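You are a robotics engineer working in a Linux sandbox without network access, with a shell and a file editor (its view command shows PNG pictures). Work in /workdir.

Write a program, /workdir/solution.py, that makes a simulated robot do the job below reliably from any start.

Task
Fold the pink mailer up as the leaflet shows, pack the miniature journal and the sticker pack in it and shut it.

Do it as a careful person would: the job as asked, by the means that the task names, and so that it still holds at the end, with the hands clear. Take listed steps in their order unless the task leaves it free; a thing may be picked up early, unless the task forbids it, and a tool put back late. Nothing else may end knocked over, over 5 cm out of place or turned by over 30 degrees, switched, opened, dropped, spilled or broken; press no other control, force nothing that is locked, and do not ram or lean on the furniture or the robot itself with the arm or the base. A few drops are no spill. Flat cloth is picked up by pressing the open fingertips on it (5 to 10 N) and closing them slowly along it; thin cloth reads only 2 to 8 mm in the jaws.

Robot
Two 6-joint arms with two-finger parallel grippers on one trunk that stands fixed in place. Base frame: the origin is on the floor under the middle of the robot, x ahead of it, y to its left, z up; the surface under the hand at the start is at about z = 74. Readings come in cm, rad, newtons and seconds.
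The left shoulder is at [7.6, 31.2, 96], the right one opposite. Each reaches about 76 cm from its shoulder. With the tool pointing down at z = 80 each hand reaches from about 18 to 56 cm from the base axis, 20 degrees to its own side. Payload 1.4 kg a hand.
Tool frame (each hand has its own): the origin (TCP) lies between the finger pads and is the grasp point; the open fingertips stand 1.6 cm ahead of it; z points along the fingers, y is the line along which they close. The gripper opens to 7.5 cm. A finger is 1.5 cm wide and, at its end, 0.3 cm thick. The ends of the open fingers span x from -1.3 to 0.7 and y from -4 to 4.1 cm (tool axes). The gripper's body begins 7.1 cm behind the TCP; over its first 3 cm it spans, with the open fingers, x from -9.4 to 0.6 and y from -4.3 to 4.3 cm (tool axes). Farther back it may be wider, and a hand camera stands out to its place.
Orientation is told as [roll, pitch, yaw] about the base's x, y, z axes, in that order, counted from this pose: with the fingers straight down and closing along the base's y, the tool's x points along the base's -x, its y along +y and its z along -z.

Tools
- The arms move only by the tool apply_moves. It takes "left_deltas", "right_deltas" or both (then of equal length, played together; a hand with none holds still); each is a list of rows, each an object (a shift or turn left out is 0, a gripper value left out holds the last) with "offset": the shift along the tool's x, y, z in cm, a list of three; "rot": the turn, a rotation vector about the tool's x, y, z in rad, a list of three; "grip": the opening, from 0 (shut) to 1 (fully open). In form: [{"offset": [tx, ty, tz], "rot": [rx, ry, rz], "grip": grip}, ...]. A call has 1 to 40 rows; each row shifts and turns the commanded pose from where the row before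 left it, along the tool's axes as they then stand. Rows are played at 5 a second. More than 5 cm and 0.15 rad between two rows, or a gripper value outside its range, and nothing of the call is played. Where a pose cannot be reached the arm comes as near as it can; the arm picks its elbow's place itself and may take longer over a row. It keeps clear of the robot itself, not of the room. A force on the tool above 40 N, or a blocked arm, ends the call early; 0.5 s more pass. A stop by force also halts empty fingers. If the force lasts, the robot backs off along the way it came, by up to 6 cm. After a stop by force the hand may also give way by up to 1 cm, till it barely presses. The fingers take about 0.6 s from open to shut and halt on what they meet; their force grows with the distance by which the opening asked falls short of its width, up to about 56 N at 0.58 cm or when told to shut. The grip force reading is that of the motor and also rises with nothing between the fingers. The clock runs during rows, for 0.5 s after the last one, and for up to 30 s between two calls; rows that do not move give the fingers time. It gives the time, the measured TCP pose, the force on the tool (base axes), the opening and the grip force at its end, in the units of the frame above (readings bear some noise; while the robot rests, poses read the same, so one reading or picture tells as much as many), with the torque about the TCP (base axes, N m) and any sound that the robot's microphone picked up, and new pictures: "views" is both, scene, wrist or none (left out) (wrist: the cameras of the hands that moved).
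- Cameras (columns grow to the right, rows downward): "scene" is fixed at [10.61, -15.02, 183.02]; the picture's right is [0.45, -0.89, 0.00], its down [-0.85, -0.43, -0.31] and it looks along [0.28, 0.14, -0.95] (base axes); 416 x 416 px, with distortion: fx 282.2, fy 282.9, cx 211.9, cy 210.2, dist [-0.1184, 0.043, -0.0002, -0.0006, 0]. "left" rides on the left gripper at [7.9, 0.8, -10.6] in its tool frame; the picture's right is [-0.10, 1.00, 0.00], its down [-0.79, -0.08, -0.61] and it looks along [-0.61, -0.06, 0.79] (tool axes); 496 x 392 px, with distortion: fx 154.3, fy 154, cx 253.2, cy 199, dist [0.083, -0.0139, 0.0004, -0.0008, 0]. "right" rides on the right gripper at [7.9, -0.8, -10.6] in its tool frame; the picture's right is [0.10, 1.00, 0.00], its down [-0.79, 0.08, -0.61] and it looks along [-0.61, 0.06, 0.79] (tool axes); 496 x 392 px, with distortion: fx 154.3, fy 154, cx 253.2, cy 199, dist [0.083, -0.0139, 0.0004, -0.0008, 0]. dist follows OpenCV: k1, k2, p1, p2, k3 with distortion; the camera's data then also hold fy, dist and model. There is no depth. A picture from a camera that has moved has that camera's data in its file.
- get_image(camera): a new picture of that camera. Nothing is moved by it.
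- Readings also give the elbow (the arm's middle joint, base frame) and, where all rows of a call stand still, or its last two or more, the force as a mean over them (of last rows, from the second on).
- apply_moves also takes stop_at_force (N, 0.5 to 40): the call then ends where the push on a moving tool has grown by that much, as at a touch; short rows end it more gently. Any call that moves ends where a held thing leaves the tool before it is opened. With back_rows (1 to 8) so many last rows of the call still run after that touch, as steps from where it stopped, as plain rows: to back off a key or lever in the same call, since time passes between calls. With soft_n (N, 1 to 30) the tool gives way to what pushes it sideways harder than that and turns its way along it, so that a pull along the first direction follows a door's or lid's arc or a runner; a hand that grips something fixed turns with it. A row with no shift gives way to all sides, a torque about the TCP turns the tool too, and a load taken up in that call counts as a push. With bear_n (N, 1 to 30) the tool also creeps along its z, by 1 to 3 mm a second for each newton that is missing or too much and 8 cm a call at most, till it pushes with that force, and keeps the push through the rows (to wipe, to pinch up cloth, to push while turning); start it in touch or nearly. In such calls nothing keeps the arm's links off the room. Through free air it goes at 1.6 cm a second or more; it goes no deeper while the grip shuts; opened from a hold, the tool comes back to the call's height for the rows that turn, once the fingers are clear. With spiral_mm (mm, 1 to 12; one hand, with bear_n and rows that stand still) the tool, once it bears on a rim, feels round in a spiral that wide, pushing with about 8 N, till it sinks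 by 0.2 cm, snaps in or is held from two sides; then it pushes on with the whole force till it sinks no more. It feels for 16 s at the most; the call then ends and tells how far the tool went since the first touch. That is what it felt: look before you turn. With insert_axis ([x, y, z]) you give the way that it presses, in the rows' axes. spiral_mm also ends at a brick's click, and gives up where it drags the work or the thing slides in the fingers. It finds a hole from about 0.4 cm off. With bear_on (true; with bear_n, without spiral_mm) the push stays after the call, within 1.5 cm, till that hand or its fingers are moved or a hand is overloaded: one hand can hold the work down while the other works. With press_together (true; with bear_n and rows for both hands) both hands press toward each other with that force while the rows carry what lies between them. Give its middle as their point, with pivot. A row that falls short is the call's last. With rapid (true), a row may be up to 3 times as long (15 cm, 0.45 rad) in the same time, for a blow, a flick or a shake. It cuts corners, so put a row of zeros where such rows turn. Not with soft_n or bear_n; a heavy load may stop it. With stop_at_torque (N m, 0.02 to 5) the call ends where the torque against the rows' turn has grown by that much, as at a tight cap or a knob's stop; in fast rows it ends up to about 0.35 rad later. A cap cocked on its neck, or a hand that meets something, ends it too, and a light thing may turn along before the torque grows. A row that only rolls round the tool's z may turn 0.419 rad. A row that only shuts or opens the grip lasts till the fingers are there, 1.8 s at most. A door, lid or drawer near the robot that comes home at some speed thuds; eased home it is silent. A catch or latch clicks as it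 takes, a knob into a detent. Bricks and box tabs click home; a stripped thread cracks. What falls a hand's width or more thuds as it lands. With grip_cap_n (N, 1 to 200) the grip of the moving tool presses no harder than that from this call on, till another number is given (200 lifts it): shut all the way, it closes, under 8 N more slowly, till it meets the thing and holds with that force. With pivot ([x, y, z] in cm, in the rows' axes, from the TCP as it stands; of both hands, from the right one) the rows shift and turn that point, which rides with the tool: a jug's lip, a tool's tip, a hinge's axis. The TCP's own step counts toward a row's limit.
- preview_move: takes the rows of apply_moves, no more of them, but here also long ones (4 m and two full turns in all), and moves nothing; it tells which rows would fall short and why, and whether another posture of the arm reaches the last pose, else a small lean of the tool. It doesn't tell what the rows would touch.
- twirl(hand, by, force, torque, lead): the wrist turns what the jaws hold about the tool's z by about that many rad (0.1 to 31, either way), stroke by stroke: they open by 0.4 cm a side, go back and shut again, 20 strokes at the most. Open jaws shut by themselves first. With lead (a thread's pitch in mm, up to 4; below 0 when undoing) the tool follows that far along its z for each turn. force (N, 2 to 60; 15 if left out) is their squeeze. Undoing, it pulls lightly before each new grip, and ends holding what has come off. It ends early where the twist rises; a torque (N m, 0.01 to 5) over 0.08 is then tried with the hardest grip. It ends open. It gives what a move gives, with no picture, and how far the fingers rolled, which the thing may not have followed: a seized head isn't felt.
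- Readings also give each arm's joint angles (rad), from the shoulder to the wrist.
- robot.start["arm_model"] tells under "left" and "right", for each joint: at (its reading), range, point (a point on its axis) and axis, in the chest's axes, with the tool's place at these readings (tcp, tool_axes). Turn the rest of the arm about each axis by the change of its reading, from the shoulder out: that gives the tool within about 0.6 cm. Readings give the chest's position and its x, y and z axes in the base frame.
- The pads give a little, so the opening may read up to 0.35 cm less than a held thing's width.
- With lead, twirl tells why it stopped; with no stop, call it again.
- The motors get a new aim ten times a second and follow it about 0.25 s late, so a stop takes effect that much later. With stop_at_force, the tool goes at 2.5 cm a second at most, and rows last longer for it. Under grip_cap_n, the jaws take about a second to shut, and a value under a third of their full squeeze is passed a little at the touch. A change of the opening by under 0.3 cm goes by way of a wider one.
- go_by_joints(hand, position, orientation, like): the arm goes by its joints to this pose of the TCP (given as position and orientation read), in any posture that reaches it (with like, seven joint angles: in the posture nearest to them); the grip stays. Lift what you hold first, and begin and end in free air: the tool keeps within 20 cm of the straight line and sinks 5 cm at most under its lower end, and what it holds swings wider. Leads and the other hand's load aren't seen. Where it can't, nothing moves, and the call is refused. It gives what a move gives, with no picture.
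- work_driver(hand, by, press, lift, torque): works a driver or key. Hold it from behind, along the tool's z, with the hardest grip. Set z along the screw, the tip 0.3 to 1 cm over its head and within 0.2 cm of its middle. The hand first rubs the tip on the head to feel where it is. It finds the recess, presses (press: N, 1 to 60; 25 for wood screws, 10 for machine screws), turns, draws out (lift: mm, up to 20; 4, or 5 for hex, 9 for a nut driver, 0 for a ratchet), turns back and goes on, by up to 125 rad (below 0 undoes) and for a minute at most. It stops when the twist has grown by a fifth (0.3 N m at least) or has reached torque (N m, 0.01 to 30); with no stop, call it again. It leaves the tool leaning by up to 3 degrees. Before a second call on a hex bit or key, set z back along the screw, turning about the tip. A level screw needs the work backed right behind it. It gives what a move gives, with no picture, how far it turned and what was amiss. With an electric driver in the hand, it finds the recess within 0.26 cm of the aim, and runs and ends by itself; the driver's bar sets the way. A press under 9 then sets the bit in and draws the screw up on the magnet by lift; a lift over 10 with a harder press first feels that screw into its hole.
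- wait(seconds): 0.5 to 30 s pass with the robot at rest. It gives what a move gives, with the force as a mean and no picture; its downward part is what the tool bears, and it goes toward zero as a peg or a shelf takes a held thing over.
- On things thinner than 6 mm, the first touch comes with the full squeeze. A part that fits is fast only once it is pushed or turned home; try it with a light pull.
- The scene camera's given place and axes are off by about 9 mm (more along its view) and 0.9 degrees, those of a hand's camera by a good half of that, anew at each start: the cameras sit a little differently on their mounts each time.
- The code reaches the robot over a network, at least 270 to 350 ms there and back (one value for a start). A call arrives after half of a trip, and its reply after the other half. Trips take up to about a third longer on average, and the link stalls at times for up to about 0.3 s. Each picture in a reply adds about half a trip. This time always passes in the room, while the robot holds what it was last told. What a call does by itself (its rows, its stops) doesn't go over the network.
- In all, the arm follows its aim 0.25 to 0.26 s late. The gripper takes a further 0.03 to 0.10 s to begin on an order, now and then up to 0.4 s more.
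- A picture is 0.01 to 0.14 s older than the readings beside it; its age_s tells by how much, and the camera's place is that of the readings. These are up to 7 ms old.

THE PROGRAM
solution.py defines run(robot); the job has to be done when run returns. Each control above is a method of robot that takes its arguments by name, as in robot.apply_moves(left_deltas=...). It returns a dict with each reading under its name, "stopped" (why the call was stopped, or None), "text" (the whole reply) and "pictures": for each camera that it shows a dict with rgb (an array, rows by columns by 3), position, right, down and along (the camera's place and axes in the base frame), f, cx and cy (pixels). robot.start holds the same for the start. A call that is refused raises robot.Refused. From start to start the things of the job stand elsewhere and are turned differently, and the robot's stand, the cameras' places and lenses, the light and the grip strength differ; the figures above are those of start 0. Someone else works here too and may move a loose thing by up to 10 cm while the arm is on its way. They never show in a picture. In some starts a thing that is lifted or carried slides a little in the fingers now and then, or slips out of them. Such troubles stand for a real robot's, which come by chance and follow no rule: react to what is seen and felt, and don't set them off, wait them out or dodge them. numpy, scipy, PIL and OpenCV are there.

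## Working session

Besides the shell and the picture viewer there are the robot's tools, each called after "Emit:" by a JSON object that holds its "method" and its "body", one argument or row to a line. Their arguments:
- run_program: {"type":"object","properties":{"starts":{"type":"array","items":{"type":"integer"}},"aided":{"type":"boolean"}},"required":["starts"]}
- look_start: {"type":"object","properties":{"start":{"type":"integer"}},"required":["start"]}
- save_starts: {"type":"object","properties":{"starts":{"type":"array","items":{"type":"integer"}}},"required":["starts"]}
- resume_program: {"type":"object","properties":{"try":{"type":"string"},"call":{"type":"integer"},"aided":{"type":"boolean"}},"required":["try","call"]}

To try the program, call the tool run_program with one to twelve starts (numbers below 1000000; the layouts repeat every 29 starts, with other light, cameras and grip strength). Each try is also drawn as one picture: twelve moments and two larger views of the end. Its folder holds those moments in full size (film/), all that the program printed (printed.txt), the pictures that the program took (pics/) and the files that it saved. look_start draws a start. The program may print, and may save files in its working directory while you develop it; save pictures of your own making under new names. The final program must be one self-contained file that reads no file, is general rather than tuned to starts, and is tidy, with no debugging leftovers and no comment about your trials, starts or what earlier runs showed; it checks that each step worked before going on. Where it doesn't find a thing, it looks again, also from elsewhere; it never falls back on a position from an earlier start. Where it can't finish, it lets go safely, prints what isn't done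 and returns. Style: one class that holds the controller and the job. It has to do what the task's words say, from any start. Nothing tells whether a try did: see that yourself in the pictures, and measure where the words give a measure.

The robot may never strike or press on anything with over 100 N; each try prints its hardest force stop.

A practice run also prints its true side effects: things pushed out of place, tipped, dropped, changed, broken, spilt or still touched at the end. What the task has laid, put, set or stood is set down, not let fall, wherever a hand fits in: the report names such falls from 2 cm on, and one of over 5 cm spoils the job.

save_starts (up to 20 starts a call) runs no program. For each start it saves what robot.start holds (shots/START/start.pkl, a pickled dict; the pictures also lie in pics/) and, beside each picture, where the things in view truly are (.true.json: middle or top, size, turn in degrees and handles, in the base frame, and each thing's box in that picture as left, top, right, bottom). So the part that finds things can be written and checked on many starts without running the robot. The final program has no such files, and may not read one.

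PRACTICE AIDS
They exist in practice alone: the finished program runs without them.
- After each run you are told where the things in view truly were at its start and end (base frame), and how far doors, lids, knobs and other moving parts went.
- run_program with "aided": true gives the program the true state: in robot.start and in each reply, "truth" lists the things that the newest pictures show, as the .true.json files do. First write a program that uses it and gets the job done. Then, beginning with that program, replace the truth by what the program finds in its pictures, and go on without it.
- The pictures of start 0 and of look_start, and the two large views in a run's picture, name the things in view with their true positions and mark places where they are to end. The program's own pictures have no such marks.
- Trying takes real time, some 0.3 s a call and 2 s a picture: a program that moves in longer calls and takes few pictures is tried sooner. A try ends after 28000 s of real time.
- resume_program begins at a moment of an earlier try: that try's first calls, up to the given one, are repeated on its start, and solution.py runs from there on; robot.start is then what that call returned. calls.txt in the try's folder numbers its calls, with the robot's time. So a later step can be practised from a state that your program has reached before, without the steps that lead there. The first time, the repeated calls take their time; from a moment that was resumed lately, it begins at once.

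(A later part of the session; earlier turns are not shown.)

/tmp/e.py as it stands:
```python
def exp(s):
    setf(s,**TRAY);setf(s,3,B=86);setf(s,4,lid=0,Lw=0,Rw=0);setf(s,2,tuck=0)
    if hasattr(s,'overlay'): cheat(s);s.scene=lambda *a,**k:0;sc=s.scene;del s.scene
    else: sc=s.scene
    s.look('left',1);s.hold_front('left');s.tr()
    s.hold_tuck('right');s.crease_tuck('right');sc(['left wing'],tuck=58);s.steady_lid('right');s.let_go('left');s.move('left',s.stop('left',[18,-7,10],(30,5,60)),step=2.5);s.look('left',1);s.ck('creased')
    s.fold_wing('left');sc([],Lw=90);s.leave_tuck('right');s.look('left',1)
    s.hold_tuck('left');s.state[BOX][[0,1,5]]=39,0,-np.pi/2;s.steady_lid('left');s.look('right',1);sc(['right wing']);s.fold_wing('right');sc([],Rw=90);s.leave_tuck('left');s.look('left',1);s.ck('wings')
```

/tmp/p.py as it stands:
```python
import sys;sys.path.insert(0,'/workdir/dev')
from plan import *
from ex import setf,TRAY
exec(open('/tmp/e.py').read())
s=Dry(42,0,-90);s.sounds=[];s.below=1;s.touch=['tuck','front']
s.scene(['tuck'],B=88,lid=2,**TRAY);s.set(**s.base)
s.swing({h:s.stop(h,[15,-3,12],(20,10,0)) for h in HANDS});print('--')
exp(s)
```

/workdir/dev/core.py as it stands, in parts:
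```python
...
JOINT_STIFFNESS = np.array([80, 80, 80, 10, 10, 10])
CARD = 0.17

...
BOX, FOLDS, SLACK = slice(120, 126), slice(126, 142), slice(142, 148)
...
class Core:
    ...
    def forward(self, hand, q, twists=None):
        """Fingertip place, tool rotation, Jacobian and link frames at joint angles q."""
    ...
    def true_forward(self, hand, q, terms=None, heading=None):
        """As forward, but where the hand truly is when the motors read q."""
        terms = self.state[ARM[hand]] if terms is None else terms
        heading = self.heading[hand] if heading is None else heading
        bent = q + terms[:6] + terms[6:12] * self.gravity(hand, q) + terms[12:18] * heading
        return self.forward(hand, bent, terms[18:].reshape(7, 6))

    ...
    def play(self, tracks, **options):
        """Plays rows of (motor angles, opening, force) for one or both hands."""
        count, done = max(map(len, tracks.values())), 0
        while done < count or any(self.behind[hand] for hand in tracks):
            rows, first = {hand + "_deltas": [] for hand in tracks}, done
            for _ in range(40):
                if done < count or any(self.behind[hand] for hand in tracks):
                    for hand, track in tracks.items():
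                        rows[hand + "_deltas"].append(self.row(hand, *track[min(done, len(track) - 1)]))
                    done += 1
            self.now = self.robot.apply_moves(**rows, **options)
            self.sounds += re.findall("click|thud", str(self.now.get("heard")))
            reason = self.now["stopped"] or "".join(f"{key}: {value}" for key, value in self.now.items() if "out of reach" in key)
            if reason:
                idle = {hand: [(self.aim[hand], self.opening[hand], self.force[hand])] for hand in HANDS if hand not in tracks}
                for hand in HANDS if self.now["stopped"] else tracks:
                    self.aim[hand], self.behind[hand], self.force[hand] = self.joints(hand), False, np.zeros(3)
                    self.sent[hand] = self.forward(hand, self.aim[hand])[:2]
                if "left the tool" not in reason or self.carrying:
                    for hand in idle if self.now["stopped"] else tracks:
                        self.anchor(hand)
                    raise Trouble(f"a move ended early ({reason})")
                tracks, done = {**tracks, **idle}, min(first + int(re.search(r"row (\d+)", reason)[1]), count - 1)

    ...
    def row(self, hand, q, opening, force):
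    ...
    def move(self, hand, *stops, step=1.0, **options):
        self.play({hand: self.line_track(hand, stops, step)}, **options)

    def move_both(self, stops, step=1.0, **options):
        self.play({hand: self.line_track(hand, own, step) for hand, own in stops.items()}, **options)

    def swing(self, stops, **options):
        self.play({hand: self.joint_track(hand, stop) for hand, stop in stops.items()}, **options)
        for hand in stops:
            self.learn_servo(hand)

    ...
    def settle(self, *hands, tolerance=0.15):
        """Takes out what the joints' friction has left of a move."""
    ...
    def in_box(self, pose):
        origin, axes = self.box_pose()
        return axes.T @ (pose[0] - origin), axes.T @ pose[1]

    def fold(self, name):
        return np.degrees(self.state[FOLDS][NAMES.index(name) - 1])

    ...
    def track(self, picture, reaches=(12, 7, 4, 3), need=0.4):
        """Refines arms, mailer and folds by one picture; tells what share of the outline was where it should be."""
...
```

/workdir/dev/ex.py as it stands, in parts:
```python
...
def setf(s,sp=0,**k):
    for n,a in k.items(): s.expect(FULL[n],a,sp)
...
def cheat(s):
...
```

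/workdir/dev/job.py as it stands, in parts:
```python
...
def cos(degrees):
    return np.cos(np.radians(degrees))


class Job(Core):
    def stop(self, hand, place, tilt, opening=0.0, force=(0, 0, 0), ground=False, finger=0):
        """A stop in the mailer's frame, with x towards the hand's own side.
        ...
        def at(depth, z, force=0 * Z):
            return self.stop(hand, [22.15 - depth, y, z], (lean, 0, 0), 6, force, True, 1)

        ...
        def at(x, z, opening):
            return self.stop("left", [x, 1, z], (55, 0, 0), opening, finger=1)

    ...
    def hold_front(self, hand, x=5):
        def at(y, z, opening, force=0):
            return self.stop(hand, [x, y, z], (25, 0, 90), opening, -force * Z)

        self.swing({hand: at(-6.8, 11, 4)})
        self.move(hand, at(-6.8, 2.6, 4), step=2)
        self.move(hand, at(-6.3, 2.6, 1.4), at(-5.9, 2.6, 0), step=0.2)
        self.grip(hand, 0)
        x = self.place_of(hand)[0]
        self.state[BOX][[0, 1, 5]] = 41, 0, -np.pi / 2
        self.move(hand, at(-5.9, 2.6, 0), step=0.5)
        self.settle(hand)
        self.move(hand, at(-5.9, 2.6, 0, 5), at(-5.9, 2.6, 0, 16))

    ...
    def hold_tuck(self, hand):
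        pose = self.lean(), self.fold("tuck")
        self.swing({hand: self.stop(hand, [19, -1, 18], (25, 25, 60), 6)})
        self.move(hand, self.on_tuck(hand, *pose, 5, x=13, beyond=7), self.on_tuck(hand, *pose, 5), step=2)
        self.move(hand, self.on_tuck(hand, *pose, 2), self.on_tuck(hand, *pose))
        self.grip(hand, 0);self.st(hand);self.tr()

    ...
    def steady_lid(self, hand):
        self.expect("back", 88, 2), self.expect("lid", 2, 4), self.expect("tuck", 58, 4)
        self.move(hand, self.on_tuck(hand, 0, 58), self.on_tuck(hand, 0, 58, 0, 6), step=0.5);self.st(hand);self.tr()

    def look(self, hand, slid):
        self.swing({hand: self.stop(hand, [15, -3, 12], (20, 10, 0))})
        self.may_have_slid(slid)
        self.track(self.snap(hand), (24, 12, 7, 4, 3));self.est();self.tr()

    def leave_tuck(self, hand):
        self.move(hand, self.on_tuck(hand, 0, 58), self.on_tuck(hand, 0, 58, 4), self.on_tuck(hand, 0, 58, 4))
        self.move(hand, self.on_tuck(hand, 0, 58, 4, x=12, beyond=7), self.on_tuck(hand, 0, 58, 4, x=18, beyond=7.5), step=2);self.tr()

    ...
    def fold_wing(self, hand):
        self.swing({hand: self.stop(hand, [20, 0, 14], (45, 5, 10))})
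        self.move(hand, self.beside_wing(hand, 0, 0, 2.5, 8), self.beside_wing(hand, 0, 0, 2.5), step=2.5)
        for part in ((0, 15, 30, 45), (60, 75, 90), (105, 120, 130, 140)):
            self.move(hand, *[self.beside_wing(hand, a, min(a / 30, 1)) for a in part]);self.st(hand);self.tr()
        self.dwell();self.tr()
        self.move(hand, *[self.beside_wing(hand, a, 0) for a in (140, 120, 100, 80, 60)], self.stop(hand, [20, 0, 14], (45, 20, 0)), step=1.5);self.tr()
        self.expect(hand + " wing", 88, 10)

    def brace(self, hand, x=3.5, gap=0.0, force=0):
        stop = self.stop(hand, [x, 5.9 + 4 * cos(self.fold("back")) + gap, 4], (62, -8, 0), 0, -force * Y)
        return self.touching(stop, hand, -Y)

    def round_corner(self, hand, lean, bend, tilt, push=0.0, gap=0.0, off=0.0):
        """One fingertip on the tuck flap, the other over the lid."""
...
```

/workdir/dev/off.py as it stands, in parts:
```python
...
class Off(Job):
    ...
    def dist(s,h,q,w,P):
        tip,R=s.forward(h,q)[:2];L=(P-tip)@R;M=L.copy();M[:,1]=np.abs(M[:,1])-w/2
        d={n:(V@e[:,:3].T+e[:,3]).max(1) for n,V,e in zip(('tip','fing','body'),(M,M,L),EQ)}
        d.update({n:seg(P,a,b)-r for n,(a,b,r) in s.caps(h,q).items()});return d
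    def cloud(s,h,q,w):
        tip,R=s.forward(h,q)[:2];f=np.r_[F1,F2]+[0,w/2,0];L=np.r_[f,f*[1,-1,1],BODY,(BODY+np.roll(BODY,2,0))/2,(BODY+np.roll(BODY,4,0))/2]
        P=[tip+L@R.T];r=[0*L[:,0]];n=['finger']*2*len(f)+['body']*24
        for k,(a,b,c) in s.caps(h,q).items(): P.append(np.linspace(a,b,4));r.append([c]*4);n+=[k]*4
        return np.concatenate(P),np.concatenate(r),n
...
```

```bash
cd /workdir; cat dev/C; python3 - <<'E'
import sys;sys.path.insert(0,'/workdir/dev')
from off import *
import pickle
C=pickle.load(open('runs/072_start1/calls.pkl','rb'))
d=pickle.load(open('runs/066_start1/ck_free.pkl','rb'))
s=Off();s.state=d['state'];s.state[BOX]=[42.04,0.03,73.96,0,rad(.3),rad(-90.8)]
for n,k,r in C:
    if 'left_joint angles' in r:
        q=A(r['left_joint angles'])[JOINTS];p,R=s.in_box(s.true_forward('left',q)[:2]);print(p,R[:,2],R[:,1],q)
E
```

```text
#!/usr/bin/env python3
"C run ck hand [from to]: replies in the box frame"
import sys,pickle;sys.path.insert(0,'/workdir/dev')
from off import *
r,ck,h=sys.argv[1:4];d=pickle.load(open(f'/workdir/runs/{r}/ck_{ck}.pkl','rb'));f=Fake();f.start=d['_start'];s=Job(f);s.__dict__.update(d)
C=pickle.load(open(f'/workdir/runs/{r}/calls.pkl','rb'));a,b=map(int,sys.argv[4:6]) if len(sys.argv)>4 else (0,999)
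for i,(n,k,o) in list(enumerate(C))[a:b]:
    if h+'_position' in o:
        s.now=o;p,R=s.in_box(s.where(h));print(i,n,[x[0]+str(len(k[x])) for x in k if 'deltas' in x],p,R[2],(s.box_pose()[1].T@o[h+'_contact_force']).round(),o[h+'_width'],o[h+'_finger_force'])
[-15.22  -3.29  12.07] [ 0.33  0.16 -0.93] [-0.94  0.04 -0.33] [0.25 0.36 1.87 0.68 1.26 0.18]
[-4.8  -7.16 10.79] [ 0.42 -0.01 -0.91] [ 0.01  1.   -0.01] [ 0.63  0.38  1.86  0.67  1.18 -0.98]
[-5.23 -7.75  6.17] [ 0.41 -0.02 -0.91] [-0.    1.   -0.02] [ 0.64  0.45  1.96  0.51  1.18 -0.97]
[-3.49 -4.23  6.45] [ 0.49  0.05 -0.87] [-0.01  1.    0.05] [ 0.61  0.49  1.92  0.4   1.15 -0.98]
[-3.48 -4.28  6.37] [ 0.49  0.05 -0.87] [-0.01  1.    0.05] [ 0.61  0.49  1.92  0.4   1.15 -0.98]
[-3.11 -4.38  6.48] [ 0.44  0.1  -0.89] [-0.04  1.    0.09] [ 0.65  0.49  1.91  0.4   1.24 -0.92]
[-3.   -4.51  6.45] [ 0.43  0.1  -0.9 ] [-0.04  0.99  0.09] [ 0.66  0.49  1.91  0.39  1.25 -0.92]
[-3.11 -4.66  5.99] [ 0.43  0.11 -0.89] [-0.04  0.99  0.1 ] [ 0.66  0.49  1.94  0.36  1.25 -0.92]
[-3.15 -4.71  5.94] [ 0.43  0.11 -0.89] [-0.04  0.99  0.1 ] [ 0.66  0.49  1.94  0.36  1.25 -0.91]
[-3.12 -4.66  5.96] [ 0.44  0.11 -0.89] [-0.04  0.99  0.1 ] [ 0.66  0.49  1.94  0.36  1.25 -0.92]
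[-2.88 -4.26  6.61] [ 0.45  0.12 -0.89] [-0.05  0.99  0.12] [ 0.66  0.47  1.94  0.35  1.25 -0.92]
[-2.86 -4.24  6.69] [ 0.45  0.13 -0.89] [-0.05  0.99  0.12] [ 0.66  0.47  1.94  0.35  1.25 -0.92]
```

View /workdir/runs/072_start1/film.png

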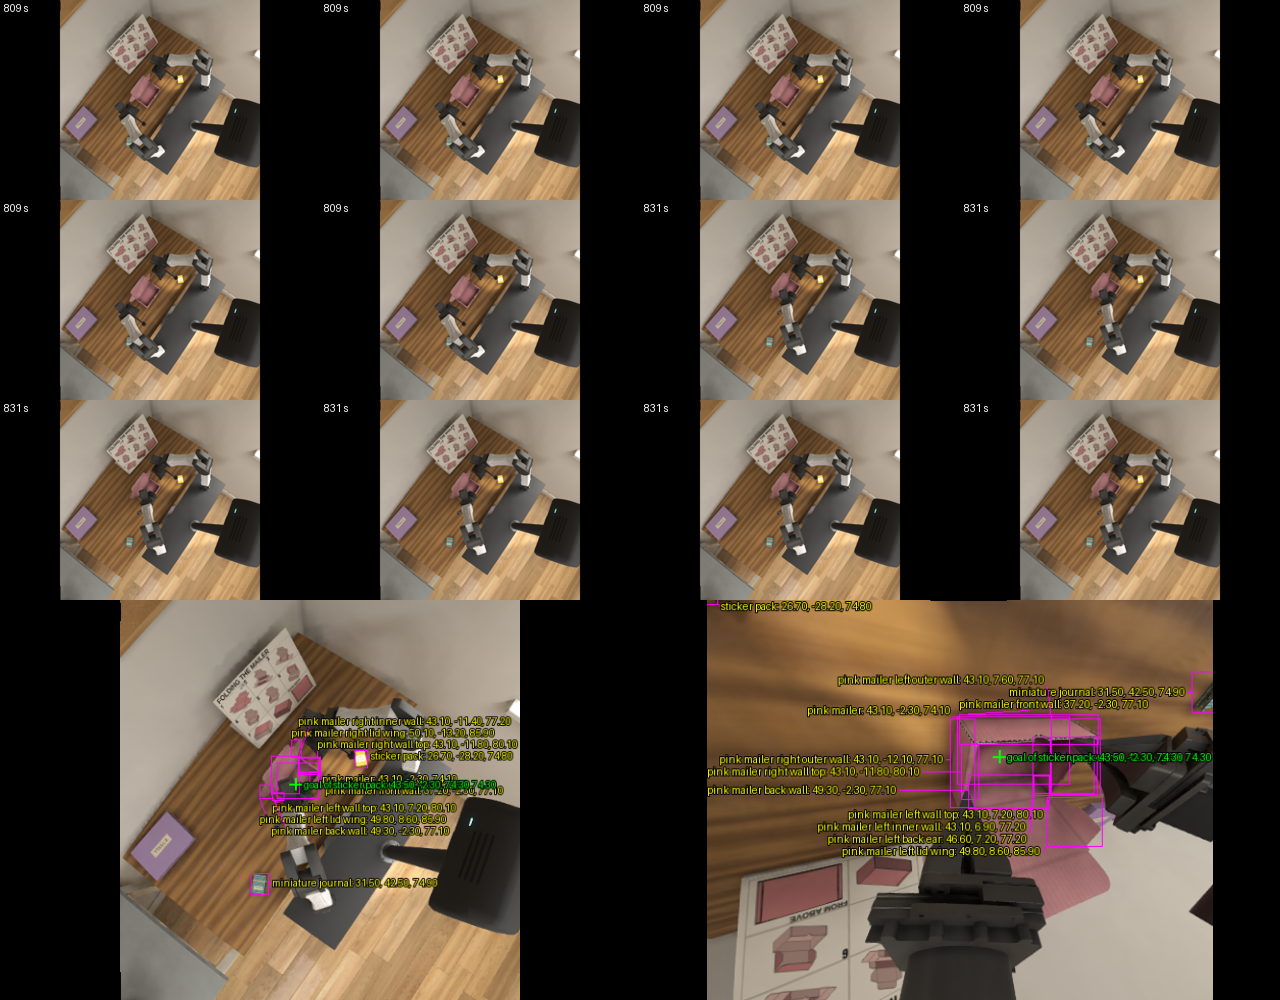

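```bash
cd /workdir; python3 - <<'E'
s=open('dev/core.py').read()
s=s.replace('''                        rows[hand + "_deltas"].append(self.row(hand, *track[min(done, len(track) - 1)]))''','''                        this, following = track[min(done, len(track) - 1)], track[min(done + 1, len(track) - 1)]
                        rows[hand + "_deltas"].append(self.row(hand, this[0] + JOINT_LAG * (following[0] - this[0]), *this[1:]))''')
s=s.replace("CARD = 0.17","JOINT_LAG = np.array([0, 0, 0, 0.44, 0.44, 0.44])\nCARD = 0.17")
open('dev/core.py','w').write(s)
s=open('dev/job.py').read()
s=s.replace('''        self.swing({hand: at(-6.8, 11, 4)})
        self.move(hand, at(-6.8, 2.6, 4), step=2)
        self.move(hand, at(-6.3, 2.6, 1.4), at(-5.9, 2.6, 0), step=0.2)''','''        top = -5.9 - 5.9 * cos(self.fold("front"))
        self.swing({hand: at(top, 11, 5)})
        self.move(hand, at(top, 2.6, 5), step=1.4)
        self.move(hand, at(top, 2.6, 3), at((top - 5.9) / 2, 2.6, 1.4), at(-5.9, 2.6, 0), step=0.2)''')
open('dev/job.py','w').write(s)
s=open('/tmp/e.py').read()
s+='''    if hasattr(s,'overlay'):
      h='left'
      for lag,step in ((0,.4),(0,2.5),(.44,2.5),(.9,2.5)):
        core.JOINT_LAG[3:]=lag
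        s.move(h,s.stop(h,[22,-4,11],(0,0,90)),step=2);s.settle(h);s.move(h,s.stop(h,[22,-4,-1.5],(0,0,90)),step=step);s.st(h,(lag,step))
'''
open('/tmp/e.py','w').write(s)
E
dev/X 066_start1 free < /tmp/e.py
```

```text
(no output)
```

Emit:
{"method": "resume_program", "body": {
  "try": "066_start1",
  "call": 321,
  "aided": true
}}

```text
start 1: the program ran to its end; ended at 985 s after 69 calls; force stops 1, the hardest at 40 N; side effects: none; picture: runs/073_start1/film.png
truly, at the start (base frame, cm): pink mailer middle [37.6, -0.7, 74.1], turned -84.0 degrees; miniature journal middle [31.5, 42.5, 74.9], turned 28.0 degrees; pink mailer inside top [38.0, -0.7, 74.3], turned -84.0 degrees; sticker pack middle [26.7, -28.2, 74.8], turned 44.0 degrees; pink mailer right front ear middle [30.2, -13.7, 74.1], turned to -0.0 degrees (shut 90.0, open 0.0); pink mailer left inner wall middle [35.6, 18.5, 74.1], turned to 0.0 degrees (shut 90.0, open 0.0); pink mailer left wall top middle [35.9, 15.3, 74.1], turned to 0.0 degrees (shut 90.0, open 0.0); pink mailer left outer wall middle [36.2, 12.0, 74.1], turned to -0.0 degrees (shut 90.0, open 0.0); pink mailer right outer wall middle [38.9, -13.4, 74.1], turned to -0.0 degrees (shut 90.0, open 0.0); pink mailer right wall top middle [39.2, -16.7, 74.1], turned to 0.0 degrees (shut 90.0, open 0.0); pink mailer right inner wall middle [39.6, -19.9, 74.1], turned to 0.0 degrees (shut 90.0, open 0.0); pink mailer left front ear middle [27.6, 10.4, 74.1], turned to -0.0 degrees (shut 90.0, open 0.0); pink mailer left back ear middle [45.0, 12.2, 74.1], turned to 0.0 degrees (shut 90.0, open 0.0); pink mailer front wall middle [28.8, -1.6, 74.1], turned to 0.0 degrees (shut 90.0, open 0.0); pink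 mailer right back ear middle [47.5, -11.8, 74.1], turned to 0.0 degrees (shut 90.0, open 0.0); pink mailer left lid wing middle [54.0, 11.9, 74.1], turned to 0.0 degrees (shut 90.0, open 0.0)
truly, at the end (base frame, cm): pink mailer middle [37.9, 0.5, 74.1], turned -89.0 degrees; miniature journal middle [31.5, 42.5, 74.9], turned 28.0 degrees; pink mailer inside top [38.3, 0.5, 74.3], turned -89.0 degrees; sticker pack middle [26.7, -28.2, 74.8], turned 44.0 degrees; pink mailer left outer wall middle [37.7, 10.3, 77.1], turned to 89.5 degrees (shut 90.0, open 0.0); pink mailer right lid wing middle [42.9, -8.4, 86.0], turned to 83.0 degrees (shut 90.0, open 0.0); pink mailer left inner wall middle [37.7, 9.6, 77.2], turned to 95.2 degrees (shut 90.0, open 0.0); pink mailer left wall top middle [37.7, 10.0, 80.1], turned to 84.1 degrees (shut 90.0, open 0.0); pink mailer right wall top middle [38.1, -9.0, 80.1], turned to 87.9 degrees (shut 90.0, open 0.0); pink mailer left back ear middle [41.2, 10.1, 77.2], turned to 89.5 degrees (shut 90.0, open 0.0); pink mailer right outer wall middle [38.1, -9.4, 77.1], turned to 89.5 degrees (shut 90.0, open 0.0); pink mailer right inner wall middle [38.1, -8.7, 77.2], turned to 91.4 degrees (shut 90.0, open 0.0); pink mailer right back ear middle [41.7, -8.9, 77.2], turned to 89.6 degrees (shut 90.0, open 0.0); pink mailer left lid wing middle [42.5, 9.6, 86.0], turned to 81.9 degrees (shut 90.0, open 0.0); pink mailer tuck flap middle [43.1, 0.6, 93.0], turned to 58.6 degrees (shut 90.0, open 0.0); pink mailer front wall middle [32.0, 0.3, 77.1], turned to 90.1 degrees (shut 90.0, open 0.0)
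truly, parts that move: pink mailer right front ear turns from 90 (shut) to 0 (open) degrees: -0 at the start, -0 to -0 on the way, -0 at the end; pink mailer left inner wall turns from 90 (shut) to 0 (open) degrees: 0 at the start, 0 to 95.2 on the way, 95.2 at the end; pink mailer left wall top turns from 90 (shut) to 0 (open) degrees: 0 at the start, 0 to 84.2 on the way, 84.1 at the end; pink mailer left outer wall turns from 90 (shut) to 0 (open) degrees: -0 at the start, -0 to 89.5 on the way, 89.5 at the end; pink mailer right outer wall turns from 90 (shut) to 0 (open) degrees: -0 at the start, -0 to 89.5 on the way, 89.5 at the end; pink mailer right wall top turns from 90 (shut) to 0 (open) degrees: 0 at the start, 0 to 88 on the way, 87.9 at the end; pink mailer right inner wall turns from 90 (shut) to 0 (open) degrees: 0 at the start, 0 to 91.4 on the way, 91.4 at the end; pink mailer left front ear turns from 90 (shut) to 0 (open) degrees: -0 at the start, -0 to -0 on the way, -0 at the end
```

```bash
cd /workdir; dev/L track
```

```text
/workdir/runs/073_start1
[323] EST [42.09  0.03] -90.7 B=86 lid=-2 tuck=-3 Lw=-0 Rw=-3
[323]  TRUE ([41.7, 0.1, 74.1], -91.0, 0) Lw=5
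[333]  TRUE ([40.2, 0.1, 74.2], -90.0, 0) B=84 Lw=5
[337]  r at [ 5.88  7.28 20.23] err [ 0.08 -0.08 -0.52] felt [ 0.5 -0.3  0.9] w 0.22 56.6
[337]  TRUE ([40.2, 0.1, 74.1], -90.0, 0) B=84 tuck=5 Lw=5
[338]  r at [ 5.79  7.72 17.19] err [-0.01 -0.21  0.08] felt [-1.4  2.5 -0.5] w 0.21 56.7
[338]  TRUE ([40.2, 0.1, 74.1], -90.0, 0) B=84 lid=-16 tuck=101
[340] TEXT the left forearm leant on something, up to 4 N
[340]  r at [ 5.93  3.95 19.11] err [ 0.12  0.23 -0.11] felt [ 0.8 -1.6  0.5] w 0.21 56.9
[340]  TRUE ([40.1, 0.0, 74.2], -90.0, 0) B=84 lid=4 tuck=60 Lw=5
[341] TEXT the left forearm leant on something, up to 5 N
[341]  r at [ 6.32  3.52 18.88] err [ 0.52  0.21 -0.37] felt [-0.3 -1.1 -5.4] w 0.21 57.0
[341]  TRUE ([39.9, -0.2, 74.1], -92.0, 0) B=84 lid=4 tuck=60 Lw=5
[346] EST [40.26 -0.13] -91.5 B=87 lid=1 tuck=57 Lw=5 Rw=-2
[346]  TRUE ([39.9, -0.2, 74.1], -92.0, 0) lid=5 tuck=59 Lw=5
[346] CK creased t 865.1 real 98
[349]  l at [-11.76   2.71  12.75] err [ 0.19 -0.79 -0.08] felt [ 2.2  0.7 -0.3] w 0.0 42.9
[349]  TRUE ([39.9, -0.2, 74.1], -92.0, 0) B=84 lid=5 tuck=58 Lw=60
[350]  l at [-8.99  1.54 12.66] err [ 0.16 -0.53 -0.17] felt [ 2.9  1.7 -0.2] w 0.0 43.0
[350]  TRUE ([39.9, -0.2, 74.1], -92.0, 0) B=84 lid=5 tuck=58 Lw=95
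[351]  l at [-5.54  3.17 12.71] err [ 0.22 -0.38 -0.13] felt [ 1.7  2.9 -0.6] w 0.0 42.8
[351]  TRUE ([39.9, -0.2, 74.2], -92.0, 0) B=84 lid=5 tuck=58 Lw=139
[352]  TRUE ([40.0, -0.2, 74.2], -92.0, 0) B=84 lid=5 tuck=58 Lw=139
[353]  TRUE ([39.9, -0.2, 74.2], -92.0, 0) lid=5 tuck=58 Lw=82
[355]  TRUE ([39.8, -0.3, 74.1], -93.0, 0) tuck=59 Lw=82
[357] EST [40.21 -0.11] -92.5 B=85 lid=6 tuck=59 Lw=88 Rw=-1
[357]  TRUE ([39.8, -0.3, 74.1], -93.0, 0) B=84 tuck=59 Lw=82
[361]  l at [-5.74  4.76 19.45] err [0.07 0.03 0.07] felt [-0.8 -1.2  0.6] w 0.2 57.4
[361]  TRUE ([39.8, -0.3, 74.2], -93.0, 0) B=84 tuck=59 Lw=82
[362]  l at [-5.87  3.03 19.11] err [-0.07 -0.27 -0.13] felt [ 2.2  3.1 -7.6] w 0.2 56.5
[362]  TRUE ([37.7, 0.3, 74.1], -90.0, 0) B=84 lid=4 tuck=59 Lw=82
[364] EST [38.09  0.69] -89.7 B=85 lid=2 tuck=62 Lw=90 Rw=-2
[364]  TRUE ([37.7, 0.3, 74.1], -90.0, 0) lid=4 tuck=60 Lw=82
[367]  r at [11.9   3.63 12.94] err [-0.05 -0.26  0.11] felt [-2.  -1.2 -0.7] w 0.0 42.8
[367]  TRUE ([37.7, 0.3, 74.1], -90.0, 0) B=84 lid=4 tuck=60 Lw=82 Rw=53
[368]  r at [ 9.16  2.39 12.76] err [-0.   -0.07 -0.07] felt [-2.2 -0.   0.2] w 0.0 43.1
[368]  TRUE ([37.7, 0.3, 74.1], -90.0, 0) B=84 lid=4 tuck=60 Lw=82 Rw=94
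[369]  r at [ 5.95  4.04 12.92] err [0.2  0.09 0.09] felt [-3.3  3.1 -1.4] w 0.0 42.6
[369]  TRUE ([37.9, 0.4, 74.2], -89.0, 0) B=84 lid=4 tuck=60 Lw=82 Rw=140
[370]  TRUE ([37.9, 0.4, 74.2], -89.0, 0) B=84 lid=4 tuck=60 Lw=82 Rw=141
[371]  TRUE ([37.9, 0.5, 74.1], -89.0, 0) lid=4 tuck=60 Lw=82 Rw=83
[373]  TRUE ([37.9, 0.5, 74.1], -89.0, 0) tuck=59 Lw=82 Rw=83
[375] EST [38.23  0.57] -88.4 B=85 lid=5 tuck=60 Lw=81 Rw=96
[375]  TRUE ([37.9, 0.5, 74.1], -89.0, 0) tuck=59 Lw=82 Rw=83
[375] CK wings t 952.6 real 224
[378] (0, 0.4) l at [-22.29  -4.3    0.26] err [-0.29 -0.3   1.76] felt [ -1.2   2.4 -16.2] w 0.0 43.5
[383] (0, 2.5) l at [-22.59  -4.99   0.31] err [-0.59 -0.99  1.81] felt [ -1.    3.3 -17.1] w 0.0 43.7
[389] TEXT stops so far: 1, the hardest at 40 N
[389] TEXT stopped in row 6 (left hand): the force on the tool passed its limit at 40 N (the readings are from after the stop); the commanded pose is now the measured one
[390] TEXT stops so far: 1, the hardest at 40 N
[390] EXC Trouble('a move ended early (stopped in row 6 (left hand): the force on the tool passed its limit at 40 N (the readings are from after the stop); the commanded pose is now the measured one)') ['exp:15', 'move:327', 'play:251']
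[390] END t 984.4 real 251
```

```bash
cd /workdir; python3 - <<'E'
import sys;sys.path.insert(0,'/workdir/dev')
from off import *
import pickle
C=pickle.load(open('runs/073_start1/calls.pkl','rb'))
s=Off()
for i in (15,16,17,18,19):
    r=C[i][2];q={h:A(r[h+'_joint angles'])[JOINTS] for h in HANDS}
    P,rr,n=s.cloud('right',q['right'],0);d=s.dist('left',q['left'],0,P)
    print(i,{k:(round((v-rr).min(),1),n[(v-rr).argmin()]) for k,v in d.items() if (v-rr).min()<8},[k for k in r if 'lean' in k])
for h in HANDS: print(h,[f[0].round(0) for f in s.forward(h,q[h])[3]])
for n,k,r in C[-3:]: print(n,k.get('left_deltas'),r['left_position'])
E
grep -l leant runs/*/log.txt; ls runs/073_start1/film
```

```text
15 {} []
16 {'tip': (np.float64(4.4), 'body'), 'fing': (np.float64(4.5), 'body'), 'body': (np.float64(4.5), 'body'), 'cyl': (np.float64(7.6), 'finger'), 'motor': (np.float64(6.7), 'finger'), 'link': (np.float64(7.0), 'finger')} []
17 {'tip': (np.float64(4.5), 'body'), 'fing': (np.float64(4.5), 'body'), 'body': (np.float64(4.5), 'body'), 'cyl': (np.float64(7.6), 'finger'), 'motor': (np.float64(6.7), 'finger'), 'link': (np.float64(7.0), 'finger')} []
18 {'tip': (np.float64(7.4), 'body'), 'fing': (np.float64(6.9), 'finger'), 'body': (np.float64(5.9), 'finger'), 'motor': (np.float64(7.7), 'finger'), 'link': (np.float64(8.0), 'finger')} ['the left forearm leant on something, up to 4 N']
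19 {'tip': (np.float64(7.2), 'body'), 'fing': (np.float64(6.9), 'finger'), 'body': (np.float64(5.9), 'finger'), 'motor': (np.float64(7.7), 'finger')} ['the left forearm leant on something, up to 5 N']
left [array([ 6., 30., 92.]), array([ 8., 29., 96.]), array([ 18.,  21., 119.]), array([ 33.,   9., 102.]), array([38.,  6., 95.]), array([35.,  7., 91.]), array([34.,  5., 76.])]
right [array([  6., -30.,  92.]), array([  8., -29.,  96.]), array([ 10., -28., 122.]), array([ 25., -19., 104.]), array([ 33., -15., 105.]), array([ 33., -13., 100.]), array([45., -6., 92.])]
apply_moves [{'offset': [-0.15, 0.06, -0.03], 'rot': [-0.001, -0.004, 0.003], 'grip': 0.0}] [33.69, 22.31, 86.13]
apply_moves [{'offset': [-0.08, 0.06, 3.25], 'rot': [0.015, 0.005, 0.002], 'grip': 0.0}, {'offset': [-0.02, -0.12, 2.08], 'rot': [0.002, -0.001, 0.002], 'grip': 0.0}, {'offset': [-0.03, -0.09, 2.07], 'rot': [0.001, -0.0, 0.002], 'grip': 0.0}, {'offset': [-0.03, -0.09, 2.06], 'rot': [0.001, -0.001, 0.002], 'grip': 0.0}, {'offset': [-0.03, -0.08, 2.07], 'rot': [0.001, -0.0, 0.002], 'grip': 0.0}, {'offset': [0.28, -0.83, 1.99], 'rot': [0.033, 0.012, 0.002], 'grip': 0.0}] [32.82, 22.31, 75.46]
go_by_joints None [32.81, 22.31, 75.47]
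runs/041_start1/log.txt
runs/047_start1/log.txt
runs/057_start1/log.txt
runs/073_start1/log.txt
00_809s.png
01_809s.png
02_852s.png
03_852s.png
04_852s.png
05_897s.png
06_897s.png
07_946s.png
08_946s.png
09_946s.png
10_985s.png
11_985s.png
```

```bash
cd /workdir; dev/C 073_start1 wings left 54 99
```

```text
54 apply_moves ['l21'] [-22.14  -4.32  11.03] [ 0.   -0.01 -1.  ] [ 2.  7. -1.] 0.0 43.7
55 apply_moves ['l1'] [-22.01  -3.84  11.04] [ 0.    0.01 -1.  ] [ 1.  5. -1.] 0.0 43.8
56 apply_moves ['l32'] [-22.28  -4.29   0.24] [ 0.03 -0.   -1.  ] [-0. -5. 23.] 0.0 43.5
57 apply_moves ['l7'] [-22.07  -3.36  11.25] [ 0.02  0.02 -1.  ] [ 1. -1. -3.] 0.0 43.3
58 apply_moves ['l1'] [-22.27  -4.21  11.15] [ 0.01 -0.01 -1.  ] [ 4.  6. -1.] 0.0 43.1
59 apply_moves ['l1'] [-22.36  -4.24  11.04] [-0.01 -0.01 -1.  ] [ 3.  4. -0.] 0.0 42.8
60 apply_moves ['l1'] [-22.05  -4.    11.04] [-0.  0. -1.] [1. 6. 0.] 0.0 43.5
61 apply_moves ['l6'] [-22.58  -4.99   0.29] [ 0.04 -0.03 -1.  ] [ 1. -4. 23.] 0.0 43.7
62 apply_moves ['l7'] [-22.03  -3.67  11.2 ] [ 0.02  0.02 -1.  ] [ 2. -1. -4.] 0.0 43.3
63 apply_moves ['l1'] [-22.18  -4.11  11.14] [ 0.   -0.01 -1.  ] [ 3.  5. -1.] 0.0 43.8
64 apply_moves ['l1'] [-22.28  -4.27  10.97] [-0.   -0.01 -1.  ] [ 4.  5. -0.] 0.0 43.5
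65 apply_moves ['l1'] [-22.33  -3.96  10.99] [ 0.  0. -1.] [3. 4. 0.] 0.0 44.2
66 apply_moves ['l1'] [-22.36  -3.9   11.  ] [ 0.    0.01 -1.  ] [ 2.  4. -1.] 0.0 43.3
67 apply_moves ['l6'] [-22.44  -4.55   0.35] [ 0.01 -0.02 -1.  ] [-0. -0.  1.] 0.0 0.0
68 go_by_joints [] [-22.46  -4.59   0.35] [ 0.01 -0.02 -1.  ] [ 1.  0. -0.] 0.0 0.0
```

```bash
cd /workdir; sed -i 's/0.44, 0.44, 0.44/0.5, 0.5, 0.5/' dev/core.py; cat > /tmp/e.py <<'E'
def exp(s):
    setf(s,2,B=84,lid=1,tuck=59)
    s.move('left',s.stop('left',[21,4,9],(50,0,0)),s.brace('left',17,2.5),s.brace('left',gap=1),step=2);s.move('left',s.brace('left'));s.settle('left');s.st('left');s.tr();s.ck('braced')
    h='right';rc=lambda *k,**o:s.round_corner(h,*k,**o)
    up=rc(-5,59,20,0,1.5,.8);up=up._replace(place=up.place+3*Z)
    s.swing({h:s.stop(h,[17,1,22],(25,25,60),5)})
    s.move(h,up,step=2);s.move(h,rc(-5,59,20,0,1.2,.8));s.see('pre')
    for k in ((-5,59,20,0,1),(-4,75,20,.8,.5),(5,90,20,1,.3),(25,97,25,1),(45,105,32,1)):
        if k[0]>0: setf(s,2,B=91 if k[0]>10 else 87)
        s.move_both({h:[rc(*k)],'left':[s.brace('left',force=np.interp(k[0],[0,45],[0,2.5]))]},step=.5);s.st(h,k);s.st('left');s.tr()
    s.ck('lean45');s.see('45')
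    for k in ((56,111,38,1),(64,111,42,1),(71,108,45,1)):
        s.move(h,rc(*k),step=.5);s.st(h,k);s.st('left');s.see(k[0])
    s.ck('lean71')
E
sed -i "s/Dry(42/Dry(38.2/; s/lid=2,/lid=2,Lw=83,Rw=83,/" /tmp/p.py; python3 /tmp/p.py;dev/X 073_start1 wings < /tmp/e.py
```

```text
--
<module>:8/exp:3 l back:tip 0.6 @[-3.5  7.3  4. ] | back:fing 0.2 @[-3.5  6.7  4. ]
<module>:8/exp:10 l back:fing 0.2 @[-3.5  6.7  4. ]
<module>:8/exp:10 l back:fing 0.2 @[-3.5  6.7  4. ]
<module>:8/exp:10 r lid:tip 1.0 @[-3.   3.6 18. ]
<module>:8/exp:10 l back:tip 0.2 @[-3.5  6.8  4. ]
<module>:8/exp:10 r lid:tip 0.9 @[-3.   3.2 17.8]
<module>:8/exp:10 l back:tip -0.0 @[-3.5  6.5  4. ]
<module>:8/exp:10 l back:tip -0.0 @[-3.5  6.5  4. ]
```

Emit:
{"method": "resume_program", "body": {
  "try": "073_start1",
  "call": 375,
  "aided": true
}}

```text
start 1: the program ran to its end; ended at 992 s after 24 calls; force stops 0; side effects: mailer back is still touched; mailer lid is still touched; mailer flap is still touched; picture: runs/074_start1/film.png
truly, at the start (base frame, cm): pink mailer middle [37.6, -0.7, 74.1], turned -84.0 degrees; miniature journal middle [31.5, 42.5, 74.9], turned 28.0 degrees; pink mailer inside top [38.0, -0.7, 74.3], turned -84.0 degrees; sticker pack middle [26.7, -28.2, 74.8], turned 44.0 degrees; pink mailer right front ear middle [30.2, -13.7, 74.1], turned to -0.0 degrees (shut 90.0, open 0.0); pink mailer left inner wall middle [35.6, 18.5, 74.1], turned to 0.0 degrees (shut 90.0, open 0.0); pink mailer left wall top middle [35.9, 15.3, 74.1], turned to 0.0 degrees (shut 90.0, open 0.0); pink mailer left outer wall middle [36.2, 12.0, 74.1], turned to -0.0 degrees (shut 90.0, open 0.0); pink mailer right outer wall middle [38.9, -13.4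, 74.1], turned to -0.0 degrees (shut 90.0, open 0.0); pink mailer right wall top middle [39.2, -16.7, 74.1], turned to 0.0 degrees (shut 90.0, open 0.0); pink mailer right inner wall middle [39.6, -19.9, 74.1], turned to 0.0 degrees (shut 90.0, open 0.0); pink mailer left front ear middle [27.6, 10.4, 74.1], turned to -0.0 degrees (shut 90.0, open 0.0); pink mailer left back ear middle [45.0, 12.2, 74.1], turned to 0.0 degrees (shut 90.0, open 0.0); pink mailer front wall middle [28.8, -1.6, 74.1], turned to 0.0 degrees (shut 90.0, open 0.0); pink mailer right back ear middle [47.5, -11.8, 74.1], turned to 0.0 degrees (shut 90.0, open 0.0); pink mailer left lid wing middle [54.0, 11.9, 74.1], turned to 0.0 degrees (shut 90.0, open 0.0)
truly, at the end (base frame, cm): pink mailer middle [37.4, 0.6, 74.1], turned -89.0 degrees; miniature journal middle [31.5, 42.5, 74.9], turned 28.0 degrees; pink mailer inside top [37.8, 0.6, 74.3], turned -89.0 degrees; sticker pack middle [26.7, -28.2, 74.8], turned 44.0 degrees; pink mailer tuck flap middle [36.3, 0.6, 87.4], turned to 125.9 degrees (shut 90.0, open 0.0); pink mailer back wall middle [43.3, 0.7, 77.1], turned to 89.9 degrees (shut 90.0, open 0.0); pink mailer lid middle [40.3, 0.7, 85.0], turned to 31.4 degrees (shut 90.0, open 0.0); pink mailer left lid wing middle [38.2, 9.6, 83.9], turned to 83.5 degrees (shut 90.0, open 0.0); pink mailer left inner wall middle [37.2, 9.8, 77.2], turned to 95.2 degrees (shut 90.0, open 0.0); pink mailer left wall top middle [37.2, 10.1, 80.1], turned to 84.8 degrees (shut 90.0, open 0.0); pink mailer left outer wall middle [37.2, 10.4, 77.1], turned to 89.6 degrees (shut 90.0, open 0.0); pink mailer left front ear middle [33.9, 10.0, 77.0], turned to 89.5 degrees (shut 90.0, open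 0.0); pink mailer front wall middle [31.5, 0.5, 77.1], turned to 90.1 degrees (shut 90.0, open 0.0); pink mailer right wall top middle [37.6, -8.9, 80.1], turned to 87.7 degrees (shut 90.0, open 0.0); pink mailer right inner wall middle [37.6, -8.5, 77.2], turned to 91.6 degrees (shut 90.0, open 0.0); pink mailer right front ear middle [34.3, -9.0, 77.0], turned to 89.5 degrees (shut 90.0, open 0.0)
truly, parts that move: pink mailer right front ear turns from 90 (shut) to 0 (open) degrees: -0 at the start, -0 to 89.5 on the way, 89.5 at the end; pink mailer left inner wall turns from 90 (shut) to 0 (open) degrees: 0 at the start, 0 to 95.3 on the way, 95.2 at the end; pink mailer left wall top turns from 90 (shut) to 0 (open) degrees: 0 at the start, 0 to 84.8 on the way, 84.8 at the end; pink mailer left outer wall turns from 90 (shut) to 0 (open) degrees: -0 at the start, -0 to 89.6 on the way, 89.6 at the end; pink mailer right outer wall turns from 90 (shut) to 0 (open) degrees: -0 at the start, -0 to 89.5 on the way, 89.5 at the end; pink mailer right wall top turns from 90 (shut) to 0 (open) degrees: 0 at the start, 0 to 88 on the way, 87.7 at the end; pink mailer right inner wall turns from 90 (shut) to 0 (open) degrees: 0 at the start, 0 to 91.6 on the way, 91.6 at the end; pink mailer left front ear turns from 90 (shut) to 0 (open) degrees: -0 at the start, -0 to 89.5 on the way, 89.5 at the end
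```

```bash
cd /workdir; dev/L track; dev/V 4 0.48 '0'
```

```text
/workdir/runs/074_start1
[378]  l at [-3.47  6.97  4.1 ] err [0.03 0.   0.1 ] felt [-0.   0.7 -0.1] w 0.0 43.3
[378]  TRUE ([37.6, 0.5, 74.1], -88.0, 0) B=84 tuck=59 Lw=82 Rw=83
[378] CK braced t 960.4 real 7
[383] pre TRUE ([37.6, 0.5, 74.1], -88.0, 0) B=84 tuck=59 Lw=82 Rw=83
[384] (-5, 59, 20, 0, 1) r at [-2.86  7.34 20.53] err [0.14 0.46 0.13] felt [-0.6 -0.2 -0.5] w 4.43 0.0
[384]  l at [-3.32  7.23  4.39] err [0.18 0.26 0.39] felt [-0.6  0.3 -0.2] w 0.0 43.9
[384]  TRUE ([37.6, 0.5, 74.1], -88.0, 0) B=84 tuck=59 Lw=82 Rw=83
[385] (-4, 75, 20, 0.8, 0.5) r at [-2.83  5.99 19.46] err [ 0.17 -0.13 -0.06] felt [-0.6 -0.5 -3.6] w 4.42 0.1
[385]  l at [-3.32  7.23  4.39] err [0.18 0.26 0.39] felt [-0.6  0.3 -0.2] w 0.0 43.2
[385]  TRUE ([37.6, 0.5, 74.1], -88.0, 0) B=84 lid=6 tuck=75 Lw=82 Rw=83
[386] (5, 90, 20, 1, 0.3) r at [-2.7   3.93 18.43] err [0.3  0.28 0.38] felt [-1.1  0.2 -5.5] w 4.16 0.1
[386]  l at [-3.45  6.53  3.92] err [ 0.05 -0.23 -0.08] felt [-0.3  0.7  0.2] w 0.0 42.9
[386]  TRUE ([37.5, 0.5, 74.1], -88.0, 0) B=87 lid=12 tuck=89 Lw=82 Rw=83
[387] (25, 97, 25, 1) r at [-2.68  0.11 16.52] err [0.32 0.55 1.  ] felt [-2.3  2.5 -7.6] w 3.64 0.0
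[387]  l at [-3.46  6.24  3.91] err [ 0.04 -0.25 -0.09] felt [-0.8 -1.   0.5] w 0.0 43.4
[387]  TRUE ([37.5, 0.5, 74.1], -88.0, 0) B=89 lid=28 tuck=99 Lw=82 Rw=83
[388] (45, 105, 32, 1) r at [-2.89 -1.27 14.32] err [0.11 1.37 2.12] felt [-3.   4.  -8.8] w 3.64 0.0
[388]  l at [-3.47  6.18  3.88] err [ 0.03 -0.31 -0.12] felt [-0.8 -2.   0.5] w 0.0 43.6
[388]  TRUE ([37.5, 0.5, 74.1], -88.0, 0) B=90 lid=31 tuck=117 Lw=82 Rw=83
[388] CK lean45 t 982.2 real 27
[390] 45 TRUE ([37.5, 0.5, 74.1], -88.0, 0) B=90 lid=31 tuck=118 Lw=82 Rw=83
[391] (56, 111, 38, 1) r at [-3.15 -0.53 13.33] err [-0.15  2.68  3.1 ] felt [-2.3  1.2 -7.4] w 3.68 1.8
[391]  l at [-3.48  6.18  3.87] err [ 0.02 -0.3  -0.13] felt [-0.8 -2.1  0.5] w 0.0 43.3
[393] 56 TRUE ([37.5, 0.5, 74.1], -88.0, 0) B=90 lid=31 tuck=139 Lw=83 Rw=83
[394] (64, 111, 42, 1) r at [-3.27 -0.33 13.11] err [-0.27  3.25  4.23] felt [-2.3  0.4 -8.1] w 3.91 4.4
[394]  l at [-3.49  6.17  3.88] err [ 0.01 -0.31 -0.12] felt [-0.8 -2.   0.6] w 0.0 43.7
[396] 64 TRUE ([37.5, 0.5, 74.1], -88.0, 0) B=90 lid=31 tuck=144 Lw=83 Rw=83
[397] (71, 108, 45, 1) r at [-3.4  -0.44 12.29] err [-0.4   3.44  4.59] felt [-1.6 -0.9 -6.9] w 5.36 57.2
[397]  l at [-3.43  6.09  3.88] err [ 0.07 -0.39 -0.12] felt [-1.1 -1.9  0.7] w 0.0 43.4
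[399] 71 TRUE ([37.4, 0.6, 74.1], -89.0, 0) B=90 lid=31 tuck=126 Lw=83 Rw=83
[399] CK lean71 t 991.0 real 40
[399] END t 991.0 real 40
```

View /workdir/view/a.png

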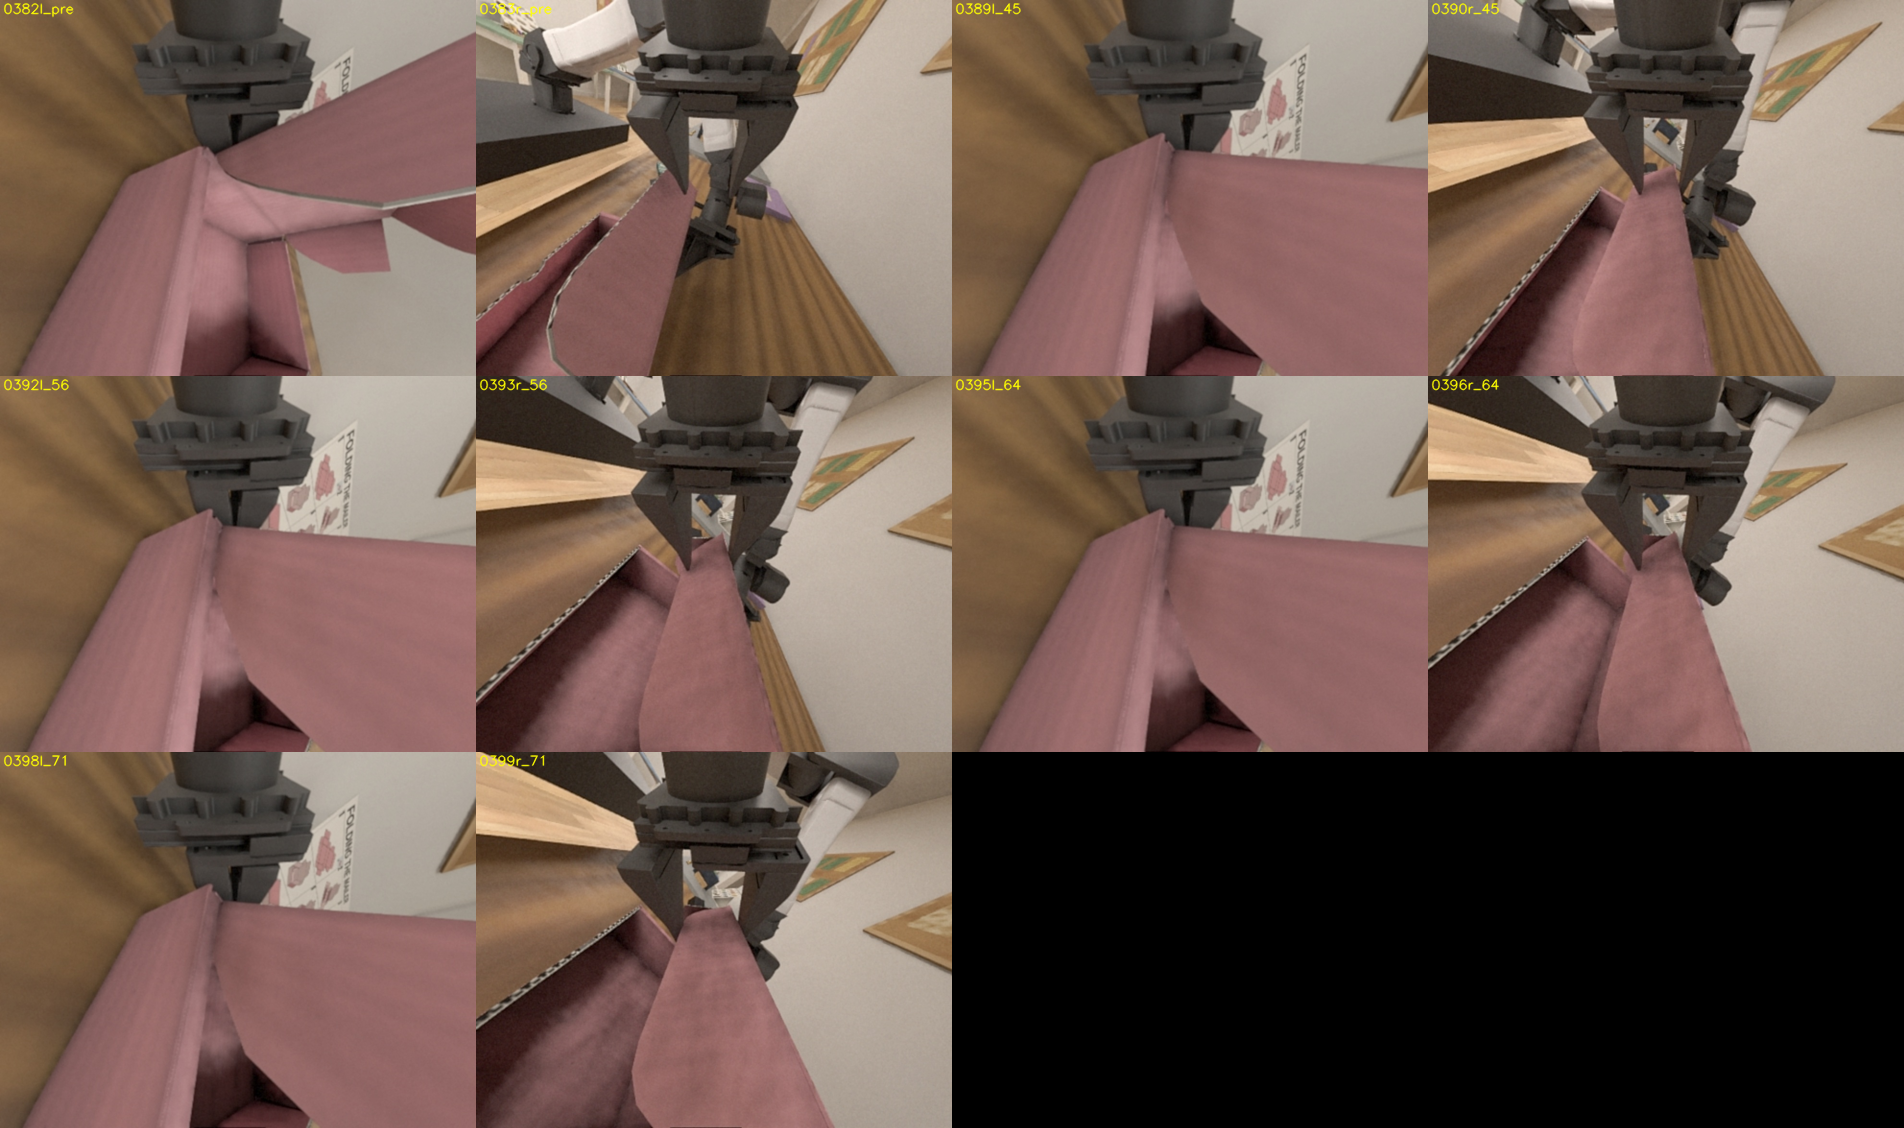

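```bash
cd /workdir; sed -i 's/(105, 120, 130, 140)/(105, 120, 135, 148, 160)/; s/for a in (140, 120, 100, 80, 60)/for a in (150, 135, 120, 100, 80, 60)/' dev/job.py; python3 - <<'E'
s=open('/tmp/e.py').read()
s=s.replace("def exp(s):\n","""def exp(s):
    cheat(s);s.fold_wing('left');s.leave_tuck('right');s.look('left',1)
    s.hold_tuck('left');s.state[BOX][[0,1,5]]=39,0,-np.pi/2;s.steady_lid('left');s.look('right',1);s.fold_wing('right');s.leave_tuck('left');s.look('left',1);s.ck('wings')
""").replace(";s.see('pre')","")
open('/tmp/e.py','w').write(s)
E
dev/X 073_start1 creased < /tmp/e.py
```

```text
(no output)
```

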